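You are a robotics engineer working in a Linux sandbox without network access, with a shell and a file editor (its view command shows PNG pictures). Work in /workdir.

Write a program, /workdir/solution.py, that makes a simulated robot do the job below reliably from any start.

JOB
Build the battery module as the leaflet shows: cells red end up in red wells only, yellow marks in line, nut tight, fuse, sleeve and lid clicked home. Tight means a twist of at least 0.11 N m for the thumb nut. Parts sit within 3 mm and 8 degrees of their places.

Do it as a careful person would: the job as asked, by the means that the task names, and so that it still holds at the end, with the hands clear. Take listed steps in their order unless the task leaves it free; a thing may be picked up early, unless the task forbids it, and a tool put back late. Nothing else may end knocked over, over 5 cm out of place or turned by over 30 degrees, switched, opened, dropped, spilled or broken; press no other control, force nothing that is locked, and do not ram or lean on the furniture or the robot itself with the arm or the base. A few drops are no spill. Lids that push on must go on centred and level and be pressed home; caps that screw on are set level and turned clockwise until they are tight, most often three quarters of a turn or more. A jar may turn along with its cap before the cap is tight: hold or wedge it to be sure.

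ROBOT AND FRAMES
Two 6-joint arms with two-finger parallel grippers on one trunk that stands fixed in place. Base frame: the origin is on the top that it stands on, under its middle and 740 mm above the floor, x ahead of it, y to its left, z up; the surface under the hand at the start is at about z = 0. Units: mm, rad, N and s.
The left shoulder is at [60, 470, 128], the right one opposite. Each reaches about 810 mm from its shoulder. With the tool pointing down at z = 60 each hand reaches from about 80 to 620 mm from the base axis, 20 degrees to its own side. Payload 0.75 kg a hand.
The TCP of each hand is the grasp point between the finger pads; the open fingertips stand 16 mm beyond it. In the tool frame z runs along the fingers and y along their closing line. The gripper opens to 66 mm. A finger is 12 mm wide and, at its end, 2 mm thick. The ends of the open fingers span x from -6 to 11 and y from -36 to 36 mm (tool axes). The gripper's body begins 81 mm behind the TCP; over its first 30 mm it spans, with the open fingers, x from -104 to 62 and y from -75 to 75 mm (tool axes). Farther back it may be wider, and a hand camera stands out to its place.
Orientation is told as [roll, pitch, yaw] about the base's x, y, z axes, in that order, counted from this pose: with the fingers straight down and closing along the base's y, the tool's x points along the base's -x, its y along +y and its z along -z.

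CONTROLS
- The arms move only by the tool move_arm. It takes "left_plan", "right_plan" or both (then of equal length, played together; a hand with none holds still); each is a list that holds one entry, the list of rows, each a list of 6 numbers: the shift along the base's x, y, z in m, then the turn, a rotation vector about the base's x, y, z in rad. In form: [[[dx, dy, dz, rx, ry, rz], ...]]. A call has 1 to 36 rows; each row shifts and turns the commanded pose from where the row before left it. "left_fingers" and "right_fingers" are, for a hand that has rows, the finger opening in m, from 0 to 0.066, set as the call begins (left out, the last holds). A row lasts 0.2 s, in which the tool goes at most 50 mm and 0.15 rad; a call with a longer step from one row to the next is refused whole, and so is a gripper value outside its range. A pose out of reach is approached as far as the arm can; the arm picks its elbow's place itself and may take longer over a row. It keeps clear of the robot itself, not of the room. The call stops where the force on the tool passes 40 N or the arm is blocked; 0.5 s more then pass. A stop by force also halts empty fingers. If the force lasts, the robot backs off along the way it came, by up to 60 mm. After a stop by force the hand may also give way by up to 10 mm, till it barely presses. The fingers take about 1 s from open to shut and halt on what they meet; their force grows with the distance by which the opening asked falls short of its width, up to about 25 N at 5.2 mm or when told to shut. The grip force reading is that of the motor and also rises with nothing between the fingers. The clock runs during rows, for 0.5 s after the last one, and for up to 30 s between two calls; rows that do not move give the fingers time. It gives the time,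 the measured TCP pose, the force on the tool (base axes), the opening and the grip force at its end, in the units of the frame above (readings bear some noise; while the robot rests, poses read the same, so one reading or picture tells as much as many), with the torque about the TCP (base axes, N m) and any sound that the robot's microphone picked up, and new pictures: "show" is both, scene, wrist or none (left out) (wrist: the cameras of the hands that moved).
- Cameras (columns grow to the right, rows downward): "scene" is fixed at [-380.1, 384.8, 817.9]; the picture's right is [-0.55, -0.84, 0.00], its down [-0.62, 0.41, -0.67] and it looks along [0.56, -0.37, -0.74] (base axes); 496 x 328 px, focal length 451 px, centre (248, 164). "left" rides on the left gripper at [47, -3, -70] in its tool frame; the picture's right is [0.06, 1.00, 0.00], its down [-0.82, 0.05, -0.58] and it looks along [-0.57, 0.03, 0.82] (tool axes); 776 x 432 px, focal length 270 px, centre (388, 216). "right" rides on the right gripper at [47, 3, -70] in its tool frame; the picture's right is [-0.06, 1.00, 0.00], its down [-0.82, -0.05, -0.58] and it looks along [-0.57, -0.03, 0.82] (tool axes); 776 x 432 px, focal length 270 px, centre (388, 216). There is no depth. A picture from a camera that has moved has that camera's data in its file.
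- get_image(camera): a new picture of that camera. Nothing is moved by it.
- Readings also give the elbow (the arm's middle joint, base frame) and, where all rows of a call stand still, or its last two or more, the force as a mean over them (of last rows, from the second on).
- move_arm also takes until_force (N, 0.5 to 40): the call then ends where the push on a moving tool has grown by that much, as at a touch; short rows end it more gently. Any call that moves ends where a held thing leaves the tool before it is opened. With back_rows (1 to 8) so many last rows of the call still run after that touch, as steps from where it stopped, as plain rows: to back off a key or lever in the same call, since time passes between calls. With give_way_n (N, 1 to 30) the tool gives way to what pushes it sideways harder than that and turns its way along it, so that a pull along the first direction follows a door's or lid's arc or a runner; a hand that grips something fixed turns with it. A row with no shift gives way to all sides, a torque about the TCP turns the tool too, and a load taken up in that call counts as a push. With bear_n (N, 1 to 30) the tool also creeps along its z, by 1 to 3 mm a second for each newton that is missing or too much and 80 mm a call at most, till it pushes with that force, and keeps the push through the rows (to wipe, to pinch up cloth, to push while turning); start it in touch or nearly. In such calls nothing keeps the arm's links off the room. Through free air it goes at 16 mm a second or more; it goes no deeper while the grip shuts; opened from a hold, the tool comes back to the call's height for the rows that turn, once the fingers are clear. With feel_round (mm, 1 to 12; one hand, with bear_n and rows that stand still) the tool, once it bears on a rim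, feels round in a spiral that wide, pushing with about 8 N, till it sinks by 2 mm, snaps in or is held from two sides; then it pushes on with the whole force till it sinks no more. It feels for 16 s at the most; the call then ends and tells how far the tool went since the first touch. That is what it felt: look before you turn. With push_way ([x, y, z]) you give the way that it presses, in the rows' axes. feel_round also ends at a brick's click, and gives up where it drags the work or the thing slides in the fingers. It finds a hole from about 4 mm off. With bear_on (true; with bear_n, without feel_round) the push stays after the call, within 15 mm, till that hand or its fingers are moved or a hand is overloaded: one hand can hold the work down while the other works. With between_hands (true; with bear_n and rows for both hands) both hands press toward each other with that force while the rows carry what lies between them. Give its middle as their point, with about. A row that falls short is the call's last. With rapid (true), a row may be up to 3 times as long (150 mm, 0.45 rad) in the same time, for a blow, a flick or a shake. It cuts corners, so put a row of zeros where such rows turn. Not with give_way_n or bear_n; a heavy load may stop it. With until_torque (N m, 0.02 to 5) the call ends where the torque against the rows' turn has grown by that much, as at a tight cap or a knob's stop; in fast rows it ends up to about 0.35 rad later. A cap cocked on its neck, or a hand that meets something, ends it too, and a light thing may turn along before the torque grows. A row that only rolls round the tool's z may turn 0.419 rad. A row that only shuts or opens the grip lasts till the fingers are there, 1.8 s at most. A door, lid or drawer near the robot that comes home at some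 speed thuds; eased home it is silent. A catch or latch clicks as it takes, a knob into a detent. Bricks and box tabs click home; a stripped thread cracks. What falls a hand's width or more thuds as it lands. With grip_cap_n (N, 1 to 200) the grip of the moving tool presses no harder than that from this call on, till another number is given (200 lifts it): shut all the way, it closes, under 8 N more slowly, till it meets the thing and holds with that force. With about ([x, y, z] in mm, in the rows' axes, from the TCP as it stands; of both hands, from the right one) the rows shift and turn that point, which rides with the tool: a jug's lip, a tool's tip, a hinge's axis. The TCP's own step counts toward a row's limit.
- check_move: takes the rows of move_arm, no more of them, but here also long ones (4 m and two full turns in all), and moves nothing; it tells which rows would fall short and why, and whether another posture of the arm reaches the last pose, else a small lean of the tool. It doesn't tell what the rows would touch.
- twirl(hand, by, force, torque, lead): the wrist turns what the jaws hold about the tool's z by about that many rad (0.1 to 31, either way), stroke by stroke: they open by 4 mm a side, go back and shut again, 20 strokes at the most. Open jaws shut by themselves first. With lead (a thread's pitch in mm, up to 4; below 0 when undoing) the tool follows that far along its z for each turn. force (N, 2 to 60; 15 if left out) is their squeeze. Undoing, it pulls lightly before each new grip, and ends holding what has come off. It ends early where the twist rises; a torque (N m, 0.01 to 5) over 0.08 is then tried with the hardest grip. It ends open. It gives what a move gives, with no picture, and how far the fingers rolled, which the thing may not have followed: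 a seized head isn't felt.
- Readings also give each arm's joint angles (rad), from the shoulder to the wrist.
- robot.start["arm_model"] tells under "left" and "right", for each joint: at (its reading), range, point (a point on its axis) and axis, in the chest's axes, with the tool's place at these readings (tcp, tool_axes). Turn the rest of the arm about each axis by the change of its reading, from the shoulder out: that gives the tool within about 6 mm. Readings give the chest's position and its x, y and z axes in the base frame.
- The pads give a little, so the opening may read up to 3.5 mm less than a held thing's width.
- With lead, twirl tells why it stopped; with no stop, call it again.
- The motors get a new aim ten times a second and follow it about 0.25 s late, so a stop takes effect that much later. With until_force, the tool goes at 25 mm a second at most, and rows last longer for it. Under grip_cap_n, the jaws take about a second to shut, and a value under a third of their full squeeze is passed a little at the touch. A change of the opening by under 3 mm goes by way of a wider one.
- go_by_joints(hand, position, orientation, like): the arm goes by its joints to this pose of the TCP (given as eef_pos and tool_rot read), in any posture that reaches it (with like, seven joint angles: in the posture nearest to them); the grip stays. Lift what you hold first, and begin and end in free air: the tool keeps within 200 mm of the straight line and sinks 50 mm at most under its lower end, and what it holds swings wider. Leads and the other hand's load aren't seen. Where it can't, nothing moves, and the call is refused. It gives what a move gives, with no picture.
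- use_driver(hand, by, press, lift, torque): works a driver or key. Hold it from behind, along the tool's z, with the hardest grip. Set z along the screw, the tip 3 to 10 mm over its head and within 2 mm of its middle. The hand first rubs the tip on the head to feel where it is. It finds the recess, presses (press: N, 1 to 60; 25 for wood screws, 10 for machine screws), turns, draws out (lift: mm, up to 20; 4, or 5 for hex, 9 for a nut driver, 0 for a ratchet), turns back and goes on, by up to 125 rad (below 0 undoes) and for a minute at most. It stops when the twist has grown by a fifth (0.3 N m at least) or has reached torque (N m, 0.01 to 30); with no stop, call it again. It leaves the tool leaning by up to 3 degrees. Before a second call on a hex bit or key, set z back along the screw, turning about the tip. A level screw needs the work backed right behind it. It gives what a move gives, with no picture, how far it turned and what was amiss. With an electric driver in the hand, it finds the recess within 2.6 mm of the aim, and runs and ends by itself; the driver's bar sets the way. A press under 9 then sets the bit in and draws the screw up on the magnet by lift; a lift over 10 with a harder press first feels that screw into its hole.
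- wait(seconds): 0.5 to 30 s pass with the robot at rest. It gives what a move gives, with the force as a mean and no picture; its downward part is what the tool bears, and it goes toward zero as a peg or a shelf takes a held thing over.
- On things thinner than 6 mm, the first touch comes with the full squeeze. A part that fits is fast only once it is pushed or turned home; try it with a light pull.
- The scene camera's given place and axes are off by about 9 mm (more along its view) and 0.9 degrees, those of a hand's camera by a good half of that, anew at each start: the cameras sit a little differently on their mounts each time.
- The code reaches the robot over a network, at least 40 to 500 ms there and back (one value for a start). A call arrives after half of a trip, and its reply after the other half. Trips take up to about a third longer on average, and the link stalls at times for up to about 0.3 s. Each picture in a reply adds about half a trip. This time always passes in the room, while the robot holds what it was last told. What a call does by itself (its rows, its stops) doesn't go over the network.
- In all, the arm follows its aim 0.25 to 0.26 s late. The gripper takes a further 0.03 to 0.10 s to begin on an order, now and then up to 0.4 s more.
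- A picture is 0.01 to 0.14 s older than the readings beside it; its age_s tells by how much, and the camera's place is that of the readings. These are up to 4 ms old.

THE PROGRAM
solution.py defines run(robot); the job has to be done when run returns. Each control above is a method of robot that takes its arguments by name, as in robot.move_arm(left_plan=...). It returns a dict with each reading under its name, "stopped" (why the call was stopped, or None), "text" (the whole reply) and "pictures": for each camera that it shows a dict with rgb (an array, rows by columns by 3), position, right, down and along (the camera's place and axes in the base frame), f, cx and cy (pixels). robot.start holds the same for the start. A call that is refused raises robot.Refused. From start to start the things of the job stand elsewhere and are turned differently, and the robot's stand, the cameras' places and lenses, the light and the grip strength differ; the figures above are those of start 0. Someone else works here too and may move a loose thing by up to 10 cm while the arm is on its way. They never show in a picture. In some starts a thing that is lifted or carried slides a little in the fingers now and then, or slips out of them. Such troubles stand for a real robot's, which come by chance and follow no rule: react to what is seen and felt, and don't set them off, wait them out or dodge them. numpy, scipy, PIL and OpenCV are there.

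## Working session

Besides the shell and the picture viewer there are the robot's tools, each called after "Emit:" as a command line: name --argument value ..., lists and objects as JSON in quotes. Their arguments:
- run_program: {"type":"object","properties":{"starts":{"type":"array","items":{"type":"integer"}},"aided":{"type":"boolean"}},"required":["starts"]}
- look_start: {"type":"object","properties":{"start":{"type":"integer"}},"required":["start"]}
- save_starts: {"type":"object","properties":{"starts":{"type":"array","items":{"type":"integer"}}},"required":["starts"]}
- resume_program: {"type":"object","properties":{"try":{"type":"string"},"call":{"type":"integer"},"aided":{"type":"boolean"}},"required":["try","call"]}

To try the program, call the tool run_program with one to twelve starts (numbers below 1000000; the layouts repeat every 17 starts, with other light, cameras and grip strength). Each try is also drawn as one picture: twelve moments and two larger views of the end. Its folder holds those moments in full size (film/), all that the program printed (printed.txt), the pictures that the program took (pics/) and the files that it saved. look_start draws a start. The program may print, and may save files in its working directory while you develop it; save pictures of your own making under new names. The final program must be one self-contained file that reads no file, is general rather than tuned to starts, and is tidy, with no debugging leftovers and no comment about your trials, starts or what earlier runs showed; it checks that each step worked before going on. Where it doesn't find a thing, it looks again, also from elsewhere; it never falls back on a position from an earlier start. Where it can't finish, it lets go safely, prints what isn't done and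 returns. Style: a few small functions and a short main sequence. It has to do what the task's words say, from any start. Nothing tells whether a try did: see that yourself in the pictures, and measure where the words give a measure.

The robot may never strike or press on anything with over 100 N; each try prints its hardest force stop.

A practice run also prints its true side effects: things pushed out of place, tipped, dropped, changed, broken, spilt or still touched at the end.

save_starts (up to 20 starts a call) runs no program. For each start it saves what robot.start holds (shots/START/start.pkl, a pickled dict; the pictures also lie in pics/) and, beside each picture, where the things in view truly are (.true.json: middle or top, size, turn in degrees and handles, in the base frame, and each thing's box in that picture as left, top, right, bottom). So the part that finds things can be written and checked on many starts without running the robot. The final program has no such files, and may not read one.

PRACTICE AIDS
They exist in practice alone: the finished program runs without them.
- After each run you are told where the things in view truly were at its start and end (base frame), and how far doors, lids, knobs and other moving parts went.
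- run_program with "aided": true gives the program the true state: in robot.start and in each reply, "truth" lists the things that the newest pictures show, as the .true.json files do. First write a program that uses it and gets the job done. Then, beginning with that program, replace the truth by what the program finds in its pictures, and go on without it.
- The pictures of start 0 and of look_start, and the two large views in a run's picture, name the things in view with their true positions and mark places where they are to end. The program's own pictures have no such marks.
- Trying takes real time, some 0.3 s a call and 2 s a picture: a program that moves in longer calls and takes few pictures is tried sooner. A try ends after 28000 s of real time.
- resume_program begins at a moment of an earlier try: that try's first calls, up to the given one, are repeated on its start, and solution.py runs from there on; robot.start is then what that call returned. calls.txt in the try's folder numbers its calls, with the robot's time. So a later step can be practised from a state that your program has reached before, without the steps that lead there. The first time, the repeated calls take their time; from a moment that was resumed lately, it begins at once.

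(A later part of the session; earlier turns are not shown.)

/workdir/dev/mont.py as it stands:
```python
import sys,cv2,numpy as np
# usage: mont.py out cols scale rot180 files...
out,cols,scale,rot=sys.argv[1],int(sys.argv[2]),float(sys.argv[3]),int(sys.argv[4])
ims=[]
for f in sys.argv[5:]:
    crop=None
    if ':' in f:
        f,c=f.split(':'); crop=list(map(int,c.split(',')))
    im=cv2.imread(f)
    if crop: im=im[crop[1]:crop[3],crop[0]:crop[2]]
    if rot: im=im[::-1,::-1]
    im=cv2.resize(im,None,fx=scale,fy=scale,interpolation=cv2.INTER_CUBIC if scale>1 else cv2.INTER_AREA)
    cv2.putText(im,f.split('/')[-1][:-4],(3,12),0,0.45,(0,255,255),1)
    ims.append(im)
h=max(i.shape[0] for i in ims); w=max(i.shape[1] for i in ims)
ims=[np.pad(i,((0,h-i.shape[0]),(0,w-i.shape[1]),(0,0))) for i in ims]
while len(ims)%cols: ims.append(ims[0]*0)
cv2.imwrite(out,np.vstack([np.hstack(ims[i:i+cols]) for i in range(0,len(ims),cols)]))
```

View /workdir/tmp/a.png

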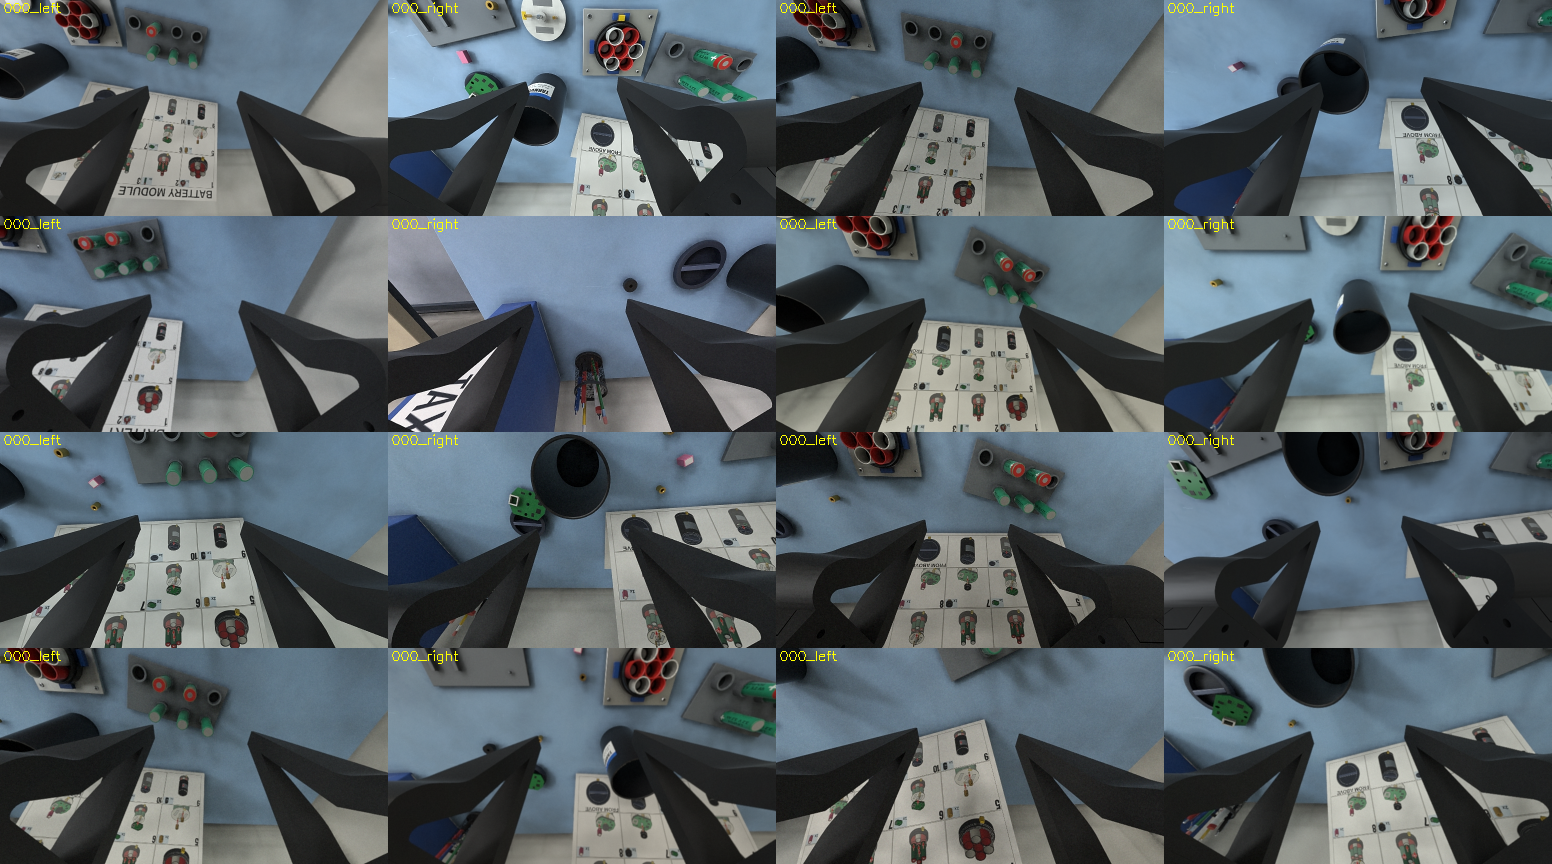

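```bash
cd /workdir; cat > dev/lib1.py <<'E'
import numpy as np, cv2, pickle, time
from scipy.spatial.transform import Rotation as Rot
SHOULDER={'left':np.array([60,470,128.]),'right':np.array([60,-470,128.])}
LOW=np.array([-3.05,-1.81,0.035,-3.05,-1.83,-3.05]); HIGH=np.array([3.05,1.22,3.1,3.05,2.199,3.05])
def Rx(a): c,s=np.cos(a),np.sin(a); return np.array([[1,0,0],[0,c,-s],[0,s,c]])
def Ry(a): c,s=np.cos(a),np.sin(a); return np.array([[c,0,s],[0,1,0],[-s,0,c]])
def Rz(a): c,s=np.cos(a),np.sin(a); return np.array([[c,-s,0],[s,c,0],[0,0,1]])
DOWN=Ry(np.pi)
def pose(R=np.eye(3),p=(0,0,0)):
    T=np.eye(4); T[:3,:3]=R; T[:3,3]=p; return T
inv=np.linalg.inv
UP,FORE,HAND,CRANK=305.9,300.0,199.75,0.1959
def fk(hand,q):
    a,b=q[1]+CRANK,q[1]+q[2]
    w=SHOULDER[hand]+Rz(q[0])@[UP*np.sin(a)+FORE*np.sin(b),0,UP*np.cos(a)+FORE*np.cos(b)]
    R=Rz(q[0])@Ry(b)@Rz(q[3])@Ry(q[4])@Rz(q[5])
    return pose(R,w+HAND*R[:,2])
def ik(hand,T):
    w=T[:3,3]-HAND*T[:3,2]-SHOULDER[hand]; r=np.hypot(w[0],w[1])
    c=(w@w-UP**2-FORE**2)/(2*UP*FORE)
    if abs(c)>1: return None
    e=np.arccos(c); a=np.arctan2(r,w[2])-np.arctan2(FORE*np.sin(e),UP+FORE*np.cos(e)); q0=np.arctan2(w[1],w[0])
    M=(Rz(q0)@Ry(a+e)).T@T[:3,:3]
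    return np.array([q0,a-CRANK,e+CRANK,np.arctan2(M[1,2],M[0,2]),np.arccos(M[2,2]),np.arctan2(M[2,1],-M[2,0])])
def ok(hand,T):
    q=ik(hand,T); return q is not None and (q>LOW+.08).all() and (q<HIGH-.08).all() and q[2]>0.5
def ori(yaw,tilt=0): return Rz(yaw)@Ry(-tilt)@DOWN
def az(hand,p): d=np.array(p[:2])-SHOULDER[hand][:2]; return np.arctan2(d[1],d[0])
def read_pose(r,h): return pose(Rot.from_euler('xyz',r[h+'_tool_rot']).as_matrix()@DOWN,r[h+'_eef_pos'])
def thing(r,name): return [t for t in r['truth'] if t['name']==name]
LOG=[]
class Arm:
    def __init__(s, robot, hand):
        s.robot=robot; s.hand=hand; s.C=read_pose(robot.start,hand); s.tag=''; s.take(dict(robot.start))
    def take(s,r):
        s.r=r; h=s.hand; s.T=read_pose(r,h); s.w=r[h+'_gripper_width']
        r['cmd']=s.C.copy(); r['hand']=h; r['tag']=s.tag
        if r['stopped'] or any('reach' in k for k in r): print('!!',s.tag,r['stopped'],[(k,r[k]) for k in r if 'reach' in k])
        LOG.append(r); return r
    def send(s,Ts,fingers=None,**kw):
        rows=[]
        for T in Ts:
            rows.append([*map(float,(T[:3,3]-s.C[:3,3])/1000),*map(float,Rot.from_matrix(T[:3,:3]@s.C[:3,:3].T).as_rotvec())]); s.C=T
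        a={s.hand+'_plan':[rows]}
        if fingers is not None: a[s.hand+'_fingers']=fingers/1000
        return s.take(s.robot.move_arm(**a,**kw))
    def toq(s,q,hold=0,**kw):
        q0=ik(s.hand,s.C)
        for n in range(1,37):
            Ts=[fk(s.hand,q0+(q-q0)*k/n) for k in range(n+1)]
            if all(np.linalg.norm(a[:3,3]-b[:3,3])<45 and Rot.from_matrix(a[:3,:3].T@b[:3,:3]).magnitude()<.14 for a,b in zip(Ts,Ts[1:])): break
        return s.send((Ts[1:]+Ts[-1:]*hold)[:36],**kw)
    def to(s,T,**kw):
        if not ok(s.hand,T): print('skip',s.tag); return None
        return s.toq(ik(s.hand,T),**kw)
def dump(): pickle.dump(LOG,open('log.pkl','wb'))
E
cat dev/lib1.py > solution.py; cat >> solution.py <<'E'
def run(robot):
    t0=time.time(); rng=np.random.default_rng(1)
    L=Arm(robot,'left'); R=Arm(robot,'right'); S=robot.start
    c=np.array(thing(S,'module foot')[0]['centre']); c[2]=53
    def park(A): A.tag='park'; A.to(pose(ori(0),[330,SHOULDER[A.hand][1]*.85,260]))
    park(L); park(R)
    try:
      for A in (L,R):
        a=az(A.hand,c); u=np.array([np.cos(a),np.sin(a),0])
        A.to(pose(ori(a,.2),c+[0,0,150]))
        A.tag='fine'; A.to(pose(ori(a,.2),c+[0,0,50]+10*u),hold=2,show='wrist')
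        q0=ik(A.hand,A.C)
        seq=list(range(1,9))+list(range(7,-9,-1))+list(range(-7,5))
        for k in seq:
            A.toq(q0+k*np.array([.004,.003,-.003,.008,.006,.008]),hold=1,show='wrist' if k%2==0 else 'none')
        A.tag='wait'
        for k in range(4): A.send([A.C]*10)
        A.tag='poses'
        for dy,tilt,h,fw in [(0,0,40,10),(.8,0,40,10),(1.6,0,50,0),(2.4,0,60,0),(2.9,-.3,60,0),(1.5,.3,70,-20),(0,.4,60,-30),(0,.8,60,-70),(0,1.2,70,-70),(0,.2,140,-40),(-.8,.1,60,0),(-1.6,0,50,0),(-2.4,0,50,0),(-2.9,-.5,60,20),(-1.5,-.3,70,20),(0,0,100,0)]:
            y=a+dy; A.to(pose(ori(y,tilt),c+[fw*np.cos(y),fw*np.sin(y),h]),hold=2,show='wrist')
        park(A); A.tag='fingers'
        for w in (66,40,20,0):
            A.send([A.C]*4,fingers=w,show='wrist')
        A.send([A.C],fingers=66)
      L.tag=R.tag='other'
      L.to(pose(ori(-1.2,.9),[230,100,240]))
      for y in (0,np.pi/2,np.pi):
        R.to(pose(ori(y+.37),[280,-40,230]),hold=1); LOG.append(dict(robot.get_image(camera='left'),tag='other',hand='left'))
    finally:
      dump(); print(time.time()-t0)
E
```

```text
(no output)
```

Emit:
run_program --starts '[13,0,9]' --aided true

```text
start 13: the program ran to its end; ended at 215 s after 135 calls; force stops 0; side effects: none; picture: runs/005_start13/film.png
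truly, at the start (base frame, mm): battery cell middle [163.0, 184.0, 35.0], turned -26.0 degrees; battery cell middle [255.0, 244.0, 43.0], turned -91.0 degrees; battery cell middle [308.0, 293.0, 43.0], turned -91.0 degrees; battery cell middle [255.0, 194.0, 43.0], turned -91.0 degrees; battery cell middle [307.0, 194.0, 43.0], turned -91.0 degrees; battery cell middle [181.0, 83.0, 35.0], turned 172.0 degrees; battery cell middle [307.0, 243.0, 43.0], turned -91.0 degrees; link plate middle [374.0, 47.0, 25.0], turned -163.0 degrees; control board middle [112.0, -37.0, 8.0], turned 156.0 degrees; thumb nut middle [145.0, -151.0, 10.0], turned 55.0 degrees; pink fuse middle [244.0, -167.0, 12.0], turned -170.0 degrees; module sleeve middle [343.0, -171.0, 68.0], turned -108.0 degrees; module lid middle [445.0, -338.0, 8.0], turned -12.0 degrees; module foot middle [231.0, 0.0, 31.0], turned -90.0 degrees; cell board middle [281.0, 219.0, 11.0], turned -91.0 degrees; leaflet middle [556.0, 60.0, 133.0], turned -85.0 degrees
truly, at the end (base frame, mm): battery cell middle [163.0, 184.0, 35.0], turned -26.0 degrees; battery cell middle [255.0, 244.0, 43.0], turned -91.0 degrees; battery cell middle [308.0, 293.0, 43.0], turned -91.0 degrees; battery cell middle [255.0, 194.0, 43.0], turned -91.0 degrees; battery cell middle [307.0, 194.0, 43.0], turned -91.0 degrees; battery cell middle [181.0, 83.0, 35.0], turned 172.0 degrees; battery cell middle [307.0, 243.0, 43.0], turned -91.0 degrees; contact pillar middle [460.0, -213.0, 8.0], turned -75.0 degrees; contact pillar middle [210.0, -120.0, 8.0], turned 30.0 degrees; control board middle [112.0, -37.0, 8.0], turned 156.0 degrees; thumb nut middle [145.0, -151.0, 10.0], turned 55.0 degrees; pink fuse middle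 [244.0, -167.0, 12.0], turned -170.0 degrees; module sleeve middle [343.0, -171.0, 68.0], turned -108.0 degrees; module lid middle [445.0, -338.0, 8.0], turned -12.0 degrees; module foot middle [231.0, 0.0, 31.0], turned -90.0 degrees; cell board middle [281.0, 219.0, 11.0], turned -91.0 degrees
skip poses
skip poses
127.74996185302734

start 0: the program ran to its end; ended at 252 s after 135 calls; force stops 0; side effects: none; picture: runs/005_start0/film.png
truly, at the start (base frame, mm): battery cell middle [82.0, 242.0, 35.0], turned -32.0 degrees; battery cell middle [245.0, 208.0, 43.0], turned -58.0 degrees; battery cell middle [263.0, 278.0, 43.0], turned -58.0 degrees; battery cell middle [272.0, 166.0, 43.0], turned -58.0 degrees; battery cell middle [316.0, 193.0, 43.0], turned -58.0 degrees; battery cell middle [105.0, 27.0, 35.0], turned -120.0 degrees; battery cell middle [289.0, 236.0, 43.0], turned -58.0 degrees; link plate middle [76.0, -181.0, 25.0], turned 12.0 degrees; contact pillar middle [181.0, -215.0, 8.0], turned 57.0 degrees; contact pillar middle [343.0, 54.0, 8.0], turned 147.0 degrees; control board middle [304.0, -422.0, 8.0], turned -164.0 degrees; pink fuse middle [443.0, -184.0, 12.0], turned -112.0 degrees; module sleeve middle [329.0, -214.0, 68.0], turned -82.0 degrees; module lid middle [388.0, -405.0, 8.0], turned 49.0 degrees; module foot middle [231.0, -50.0, 31.0], turned -90.0 degrees; cell board middle [281.0, 201.0, 11.0], turned -58.0 degrees
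truly, at the end (base frame, mm): battery cell middle [82.0, 242.0, 35.0], turned -32.0 degrees; battery cell middle [245.0, 208.0, 43.0], turned -58.0 degrees; battery cell middle [263.0, 278.0, 43.0], turned -58.0 degrees; battery cell middle [272.0, 166.0, 43.0], turned -58.0 degrees; battery cell middle [316.0, 193.0, 43.0], turned -58.0 degrees; battery cell middle [105.0, 27.0, 35.0], turned -120.0 degrees; battery cell middle [289.0, 236.0, 43.0], turned -58.0 degrees; link plate middle [76.0, -181.0, 25.0], turned 12.0 degrees; contact pillar middle [181.0, -215.0, 8.0], turned 57.0 degrees; contact pillar middle [343.0, 54.0, 8.0], turned 147.0 degrees; control board middle [304.0, -422.0, 8.0], turned -164.0 degrees; thumb nut middle [119.0, -331.0, 10.0], turned 142.0 degrees; pink fuse middle [443.0, -184.0, 12.0], turned -112.0 degrees; module sleeve middle [329.0, -214.0, 68.0], turned -82.0 degrees; module lid middle [388.0, -405.0, 8.0], turned 49.0 degrees; module foot middle [231.0, -50.0, 31.0], turned -90.0 degrees
skip poses
skip poses
140.58110976219177

start 9: the program ran to its end; ended at 252 s after 135 calls; force stops 0; side effects: none; picture: runs/005_start9/film.png
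truly, at the start (base frame, mm): battery cell middle [65.0, 239.0, 35.0], turned -16.0 degrees; battery cell middle [62.0, 83.0, 35.0], turned -37.0 degrees; battery cell middle [223.0, 264.0, 43.0], turned -65.0 degrees; battery cell middle [218.0, 151.0, 43.0], turned -65.0 degrees; battery cell middle [265.0, 173.0, 43.0], turned -65.0 degrees; battery cell middle [76.0, -133.0, 35.0], turned -134.0 degrees; battery cell middle [244.0, 219.0, 43.0], turned -65.0 degrees; link plate middle [-36.0, -192.0, 25.0], turned -129.0 degrees; contact pillar middle [403.0, -274.0, 8.0], turned -61.0 degrees; control board middle [373.0, -386.0, 20.0], turned -45.0 degrees; thumb nut middle [251.0, -487.0, 10.0], turned 123.0 degrees; pink fuse middle [260.0, -364.0, 12.0], turned 104.0 degrees; module sleeve middle [287.0, -167.0, 68.0], turned -20.0 degrees; module lid middle [335.0, -413.0, 8.0], turned -86.0 degrees; cell board middle [231.0, 185.0, 11.0], turned -65.0 degrees; module foot middle [181.0, -50.0, 31.0], turned -90.0 degrees
truly, at the end (base frame, mm): battery cell middle [65.0, 239.0, 35.0], turned -16.0 degrees; battery cell middle [62.0, 83.0, 35.0], turned -37.0 degrees; battery cell middle [223.0, 264.0, 43.0], turned -65.0 degrees; battery cell middle [218.0, 151.0, 43.0], turned -65.0 degrees; battery cell middle [265.0, 173.0, 43.0], turned -65.0 degrees; battery cell middle [76.0, -133.0, 35.0], turned -134.0 degrees; battery cell middle [244.0, 219.0, 43.0], turned -65.0 degrees; link plate middle [-36.0, -192.0, 25.0], turned -129.0 degrees; contact pillar middle [403.0, -274.0, 8.0], turned -61.0 degrees; contact pillar middle [52.0, -93.0, 8.0], turned 59.0 degrees; control board middle [373.0, -386.0, 20.0], turned -45.0 degrees; thumb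 nut middle [251.0, -487.0, 10.0], turned 123.0 degrees; pink fuse middle [260.0, -364.0, 12.0], turned 104.0 degrees; module sleeve middle [287.0, -167.0, 68.0], turned -20.0 degrees; module lid middle [335.0, -413.0, 8.0], turned -86.0 degrees; module foot middle [181.0, -50.0, 31.0], turned -90.0 degrees
skip poses
skip poses
140.98959064483643
```

```bash
cd /workdir/runs; ls; ls 005_start13/pics | grep png | tail -5
```

```text
002_start1
003_start13
004_start11
004_start6
005_start0
005_start13
005_start9
154_right.png
156_right.png
160_left.png
163_left.png
165_left.png
```

```bash
cd /workdir; cat > dev/plot.py <<'E'
import numpy as np,cv2
def panel(series,w=330,h=200,title=''):
    im=np.full((h,w,3),255,np.uint8)
    X=np.concatenate([np.array(s[0],float) for s in series]); Y=np.concatenate([np.array(s[1],float) for s in series])
    x0,x1,y0,y1=X.min(),X.max()+1e-9,Y.min(),Y.max()+1e-9
    cols=[(200,0,0),(0,0,220),(0,150,0),(0,150,200),(150,0,150),(0,0,0)]
    for k,s in enumerate(series):
        P=np.c_[8+(np.array(s[0])-x0)/(x1-x0)*(w-16),h-8-(np.array(s[1])-y0)/(y1-y0)*(h-28)].astype(np.int32)
        if len(s)<3: cv2.polylines(im,[P],False,cols[k%6],1,cv2.LINE_AA)
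        for p in P: cv2.circle(im,tuple(map(int,p)),1,cols[k%6],-1)
    cv2.putText(im,f'{title} x[{x0:.3g},{x1:.3g}] y[{y0:.3g},{y1:.3g}]',(3,12),0,.38,(0,0,0),1); cv2.rectangle(im,(0,0),(w-1,h-1),(150,150,150))
    return im
def grid(ps,cols,out='/workdir/tmp/a.png'):
    ps=list(ps)
    while len(ps)%cols: ps.append(ps[0]*0)
    cv2.imwrite(out,np.vstack([np.hstack(ps[i:i+cols]) for i in range(0,len(ps),cols)]))
E
python3 - <<'E'
import sys; sys.path.insert(0,'dev')
from lib1 import *; from plot import *
np.set_printoptions(suppress=True,precision=1,linewidth=150)
S=[[] for _ in range(6)]
for d in ('13','0','9'):
  L=pickle.load(open(f'runs/005_start{d}/log.pkl','rb'))
  for h in ('left','right'):
    F=[r for r in L if r['tag']=='fine' and r['hand']==h]
    qc=np.array([ik(h,r['cmd']) for r in F]); qm=np.array([ik(h,read_pose(r,h)) for r in F])
    for j in range(6): S[j].append(((qc[:,j]-qc[0,j])*1e3,(qm[:,j]-qc[:,j])*1e3))
    if d=='13':
      for r in F[-1:]+[r for r in L if r['tag'] in ('wait','poses') and r['hand']==h]:
        print(r['tag'],r['clock'],(ik(h,read_pose(r,h))-ik(h,r['cmd']))*1e3,read_pose(r,h)[:3,3]-r['cmd'][:3,3],r[h+'_wrist_force'])
grid([panel(S[j],500,260,title=f'j{j}') for j in range(6)],3)
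E
python3 dev/mont.py tmp/b.png 3 0.75 1 runs/005_start13/pics/{152,154,156}_right.png runs/005_start13/pics/{160,163,165}_left.png
```

```text
fine 45.1 [  3.8  -7.9  20.3 -23.   -1.   11.5] [-4.   4.1 -2.6] [-4.2, 9.1, -0.7]
wait 47.7 [  4.1  -7.5  19.2 -23.1  -0.3  11.9] [-3.8  4.  -2.5] [-3.3, 8.2, -1.1]
wait 50.3 [  4.5  -6.9  17.9 -22.8   0.4  10.2] [-3.5  3.9 -2.4] [-3.5, 6.7, -1.0]
wait 52.9 [  5.2  -6.   16.8 -22.9   0.6  10.9] [-3.1  3.8 -2.5] [-2.9, 6.1, -0.6]
wait 55.5 [  5.5  -5.4  15.9 -23.    1.   11.3] [-2.9  3.7 -2.5] [-3.0, 5.4, -0.2]
poses 56.9 [ 10.1  -6.9  20.4 -14.1  -2.4  10.8] [ 0.7  5.  -2.5] [-2.2, 6.9, -1.3]
poses 59.1 [ -4.7   2.9  24.6  -1.4 -19.    3.8] [-3.4  1.6 -8.7] [2.8, -8.5, -0.4]
poses 61.3 [-1.4 17.2  8.7 12.5 -1.5 -2.8] [  0.8   2.9 -11.1] [4.9, -10.4, -1.6]
poses 63.6 [-3.6 21.6 -4.6 20.4 18.7 -6.6] [ 1.1  3.6 -9.3] [2.7, -7.6, -1.0]
poses 65.6 [-15.7  28.9 -21.9  35.1  36.1 -24.3] [-2.7  0.8 -9.3] [4.2, -11.8, -1.7]
poses 69.0 [ -3.  -10.8  26.8  10.9  -9.   -8.8] [-0.3  4.2 -1.9] [-2.1, 12.3, -2.5]
poses 72.5 [  4.6  10.1   6.5 -25.2   1.6  22.3] [-2.1  1.8 -7.1] [2.1, -10.4, -0.1]
poses 74.1 [  10.1    3.5    6.5 -178.6    5.2  180.6] [-1.5  2.2 -4.4] [1.1, -7.8, -0.9]
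poses 76.1 [ 10.4  -5.4  12.2 -15.4   4.3   8.5] [ 0.4  4.2 -1.8] [-2.7, 9.0, -4.1]
poses 78.3 [  3.3   3.8   1.2 -16.4  21.9  -0.3] [-3.2  3.7 -2.2] [-5.6, 10.9, -1.4]
poses 80.6 [ 11.   13.4 -15.7 -18.1  40.9   2.3] [ 0.2  4.9 -1.9] [-4.8, 11.9, -2.3]
poses 82.8 [  3.8  22.6 -32.2   1.7  59.1 -10.5] [ 0.6  4.8 -1.6] [-3.8, 11.3, -1.9]
poses 85.0 [ -1.6  25.2 -24.7   4.1  52.5 -12.7] [ 0.9  2.7 -7.3] [2.3, -10.2, -0.4]
poses 88.3 [  9.8  12.7 -18.1 -21.4  34.5  13.6] [ 0.1  3.7 -1.8] [-0.4, 7.7, 0.4]
poses 91.6 [  2.6  18.7   8.5 -11.8  -4.2   8.1] [ -1.2   0.2 -11.9] [5.1, -12.8, 2.0]
fine 144.8 [-16.7 -12.2  15.   24.6   6.4 -28.6] [ 2.1 -5.9  1.3] [-3.5, -10.0, -2.1]
wait 147.4 [-16.2 -12.5  15.   24.5   4.6 -28.2] [ 2.  -5.5  1.5] [-2.7, -8.9, -0.9]
wait 150.0 [-15.6 -11.8  13.8  24.3   5.  -27.5] [ 1.8 -5.2  1.5] [-2.3, -7.9, -1.3]
wait 152.6 [-15.2 -10.9  12.5  24.3   5.5 -27. ] [ 1.7 -4.9  1.5] [-1.5, -7.6, -0.9]
wait 155.2 [-14.6 -10.5  11.8  24.1   5.8 -26.4] [ 1.5 -4.7  1.5] [-0.2, -6.3, -0.1]
poses 156.5 [ -2.6 -18.2  27.5  22.3  -2.1  -7.7] [-4.9 -4.5  1.2] [-6.1, -12.6, -2.2]
poses 158.8 [-17.7   6.2 -10.7  26.2  38.  -11.1] [ 1.9 -6.   0.2] [-4.0, -12.8, -1.6]
poses 161.0 [ -3.4  40.4 -39.6  16.2  59.8  -5.4] [-2.5 -2.4 -8.3] [2.9, 9.0, -1.9]
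poses 163.2 [ -3.5  44.7 -44.5  -6.   73.9  10.5] [ 1.1 -5.5 -8.8] [0.2, -2.2, -4.1]
poses 165.2 [ -0.1  35.7 -47.2 -10.3  73.6  12.9] [ 1.9 -2.4 -5.4] [4.4, 11.7, -0.6]
poses 168.7 [ -0.   21.6 -37.5   5.8  63.3   3.9] [-3.2 -2.8  1.2] [-7.9, -11.9, -2.3]
poses 172.1 [-19.1   5.5  -0.7  41.3  14.  -45. ] [ 2.1 -3.3 -3.3] [4.9, 9.1, 0.5]
poses 173.7 [ -19.8   -8.2   -1.5  227.7   27.1 -236.1] [ 0.2 -2.9  0.9] [3.3, 7.0, -1.4]
poses 175.8 [-13.8  -2.1  -4.5  23.9  21.9 -17.5] [ 0.4 -3.8  1.7] [-3.5, -10.6, -4.6]
poses 178.0 [ -7.  -21.8  29.7   5.6  -8.1  -9.9] [ 0.4 -6.2  1.7] [-2.8, -12.1, -1.6]
poses 180.2 [ 12.8 -20.2  30.4 -18.2  -7.6   4. ] [-4.5 -4.4  1.1] [-4.7, -12.4, -2.6]
poses 182.4 [ 12.3  -3.3   1.5 -26.3  22.7   2.4] [-2.5 -4.2  1.3] [-3.8, -11.1, -1.6]
poses 184.7 [ 18.2  12.7 -23.5 -57.9  46.9  51.5] [-3.7 -1.3 -2.9] [4.4, 9.8, -0.1]
poses 187.9 [ 11.9 -21.6  30.5 -15.4 -12.2  14.3] [-5.  -3.1  1. ] [-8.3, -13.0, -2.3]
poses 191.1 [-13.7  16.6   5.2  22.8  11.4  -5.1] [ 1.1 -3.6 -9.7] [-0.6, -2.1, -4.9]
```

View /workdir/tmp/a.png

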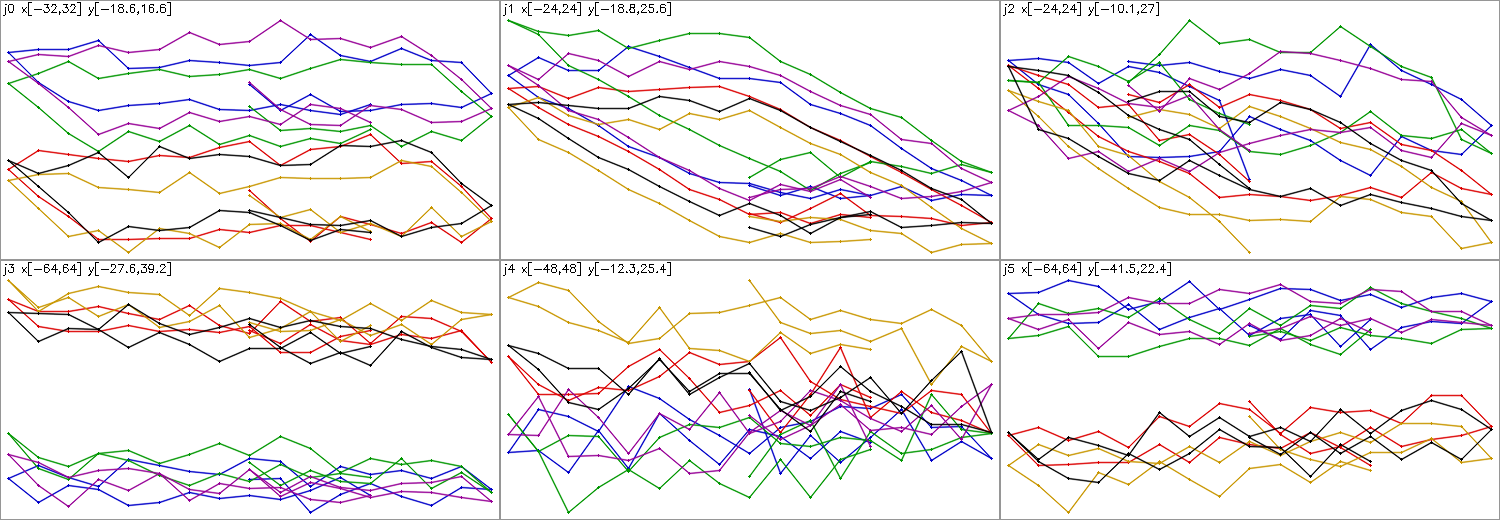

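View /workdir/tmp/b.png

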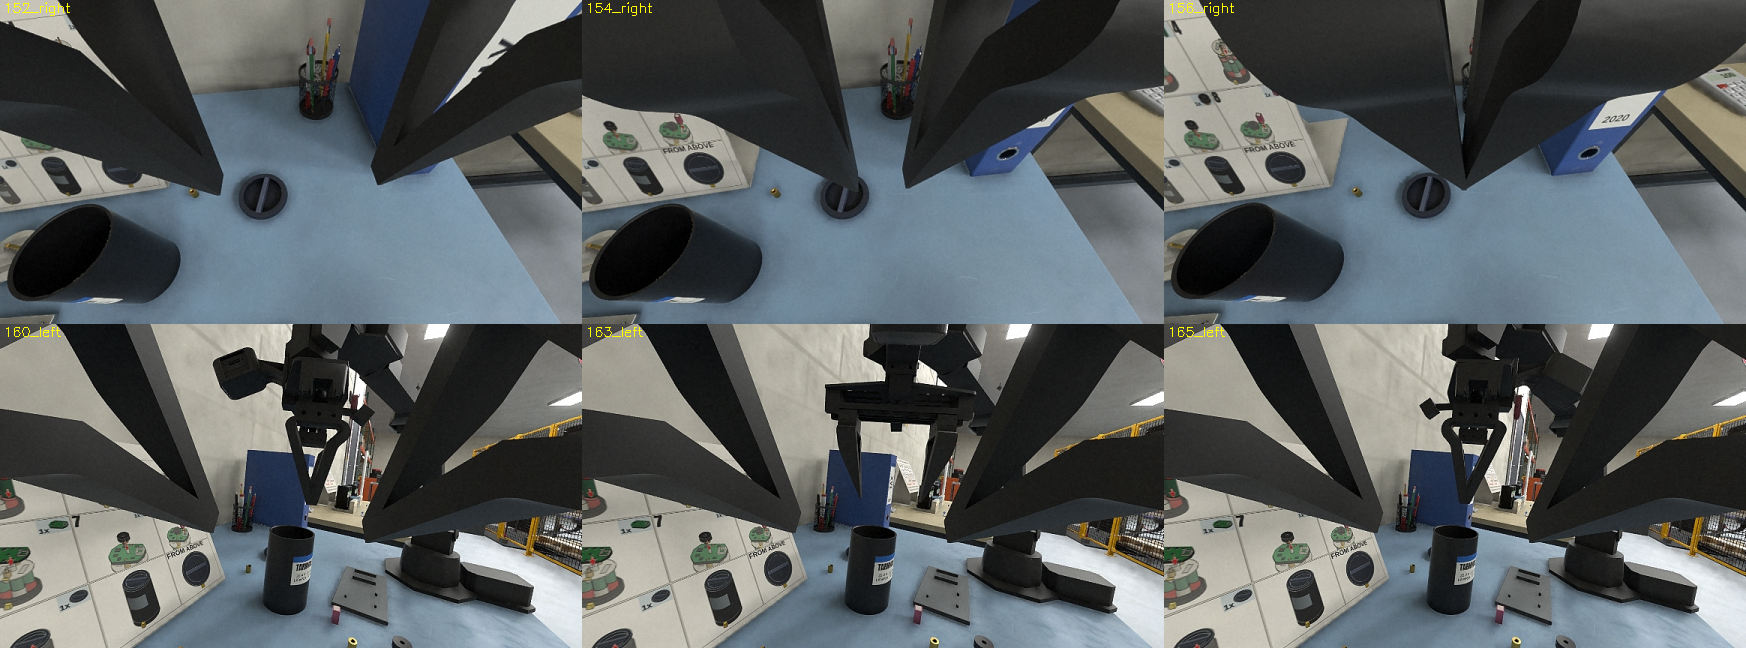

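```bash
cd /workdir; cat > dev/fit_sag.py <<'E'
import sys; sys.path.insert(0,'dev')
from lib1 import *; from plot import *
from scipy.optimize import least_squares
np.set_printoptions(suppress=True,precision=1,linewidth=150)
D=[]
for d in ('13','0','9'):
  L=pickle.load(open(f'runs/005_start{d}/log.pkl','rb'))
  for h in ('left','right'):
    F=[{k:v for k,v in r.items() if k!='pictures'} for r in L if r['hand']==h and 'cmd' in r]
    D.append((h,F))
def lever(h,q):
    a,b=q[1]+CRANK,q[1]+q[2]; R=Ry(b)@Rz(q[3])@Ry(q[4]); z=R[:,2]
    m=np.cross(z,[0,0,-1])
    return np.sin(a),np.sin(b),z[0],m@Ry(b)[:,2],m@R[:,1]
def res(x,out=False):
    E=[];O=[]
    for i,(h,F) in enumerate(D):
        d=x[13+3*i:16+3*i]; Rf=F[0]['cmd'][:3,:3].T@DOWN; s=None
        for r in F:
            C=pose(r['cmd'][:3,:3]@Rf,r['cmd'][:3,3]+d); qc=ik(h,C); qm=np.delete(r[h+'_joint angles'],2)*([-1,1,1,-1,1,-1] if h=='left' else 1)
            l=lever(h,qm); t=qc+1e-3*np.array([0,x[0]*l[0]+x[1]*l[1]+x[2]*l[2],x[3]*l[1]+x[4]*l[2],x[5]*l[3],x[6]*l[4],0])
            b=np.abs(x[7:13])*1e-3
            s=t if s is None else np.clip(s,t-b,t+b)
            e=(qm-s)*1e3
            if abs(qm[4])>.6: E.append(e); O.append((i,r['tag'],e,(qm-t)*1e3,read_pose(r,h)[:3,3]-fk(h,s)[:3,3],r['clock']))
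    return O if out else np.concatenate(E)
x=least_squares(res,np.r_[5,5,2,5,2,1,1,6,11,7,1,1,1,np.zeros(18)],loss='soft_l1',diff_step=1e-3,max_nfev=15).x
print(x[:7],x[7:13],x[13:].reshape(-1,3))
O=res(x,True)
for tag in ('fine','poses'): print(tag,np.std([o[2] for o in O if o[1]==tag],0),np.std([o[4] for o in O if o[1]==tag],0))
grid([panel([(np.arange(len([o for o in O if o[0]==i])),[o[3][j] for o in O if o[0]==i]) for i in range(6)],500,260,f'j{j}') for j in range(6)],3)
for o in O[:24]: print(o[1],o[3],o[4])
E
python3 dev/fit_sag.py
```

```text
[26.5  2.3  7.6 13.4 -6.2  3.8  4.5] [ 4.4 11.2  5.9  2.2 -1.6  4.4] [[ 0.8  0.3  7.2]
 [ 2.  -1.  10.6]
 [ 0.4 -0.6  7.2]
 [ 2.  -0.9 11.8]
 [ 1.7  0.5  9. ]
 [ 1.5  0.   8.7]]
fine [3.1 1.8 2.4 3.1 3.5 4.9] [0.9 0.8 0.9]
poses [3.7 3.4 6.1 3.2 5.8 4.4] [1.  0.9 1.1]
 [-2.1 -0.8  1.1 -0.  -1.7  1.9] [-0.6 -0.6 -0.2]
park [-6.  15.6 -8.7  5.2  3.8 -4.6] [ 0.7  0.  -0.4]
park [ -2.  -10.9  10.1   1.1   4.4  -5.3] [-3.7 -0.2 -1.6]
fine [ -1.8  -9.7 -11.7   2.8   7.8  -3. ] [-2.9 -1.6  1.2]
fine [ -5.9 -12.7   1.5   1.9  -5.4  -5.1] [-2.3 -0.9 -0.5]
fine [-4.9 -9.8  4.6 -6.  -0.5  0.8] [-1.1  0.6 -1.3]
fine [ -7.  -12.9   5.8  -0.9  -5.8  -2.3] [-0.8 -0.5  0.2]
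fine [ -6.  -12.9   7.   -1.8  -2.9  -7.3] [-0.3  0.2  0.1]
fine [ -6.1 -11.    4.1  -2.7   4.9  -4.4] [-0.6  0.3  0.1]
fine [ -5.1 -14.1   7.4  -4.6  -4.3  -2.5] [-0.7 -0.6  0.5]
fine [ -5.1 -13.1  10.5  -0.5  -2.5  -3.6] [-0.5  0.4 -0.3]
fine [ -2.2 -13.2   9.7  -1.5  -6.7   4.4] [ 0.7  0.2 -0. ]
fine [  1.9 -10.2   4.5   6.5   1.5   5.4] [1.3 0.7 0.2]
fine [ 1.9 -7.2  0.3  2.4  2.7  4.5] [-1.2  0.1  0.2]
fine [ 3.9 -2.1 -2.9  3.3  6.9  2.6] [-0.5  1.1  0. ]
fine [ 1.   0.8 -5.1  2.2  2.1  6.7] [-1.1 -0.6  0.5]
fine [ 4.   1.9 -8.2  5.1  5.3  4.7] [-0.3 -0.3  0.9]
fine [ 6.1  4.9 -9.4 -1.   4.5  7.8] [ 0.4 -0.5  1.7]
fine [ 1.1  8.  -7.6  6.9  1.7  6.9] [-0.4 -0.7  0.9]
fine [ 0.2 11.  -3.7  9.8 -0.1  4. ] [-0.8 -0.1 -0.6]
fine [ 1.3 11.1 -4.9  3.7  0.1  2.1] [-1.3 -0.3  0. ]
fine [ 1.3 12.1 -6.1  4.6  5.3 10.2] [-1.  -0.1 -0.5]
fine [ 2.4 15.2 -9.3  5.5  7.5  4.2] [-1.2 -0.3 -0.7]
fine [  0.4  16.2 -12.4   7.4  10.7   2.3] [-0.9 -0.5 -0.9]
```

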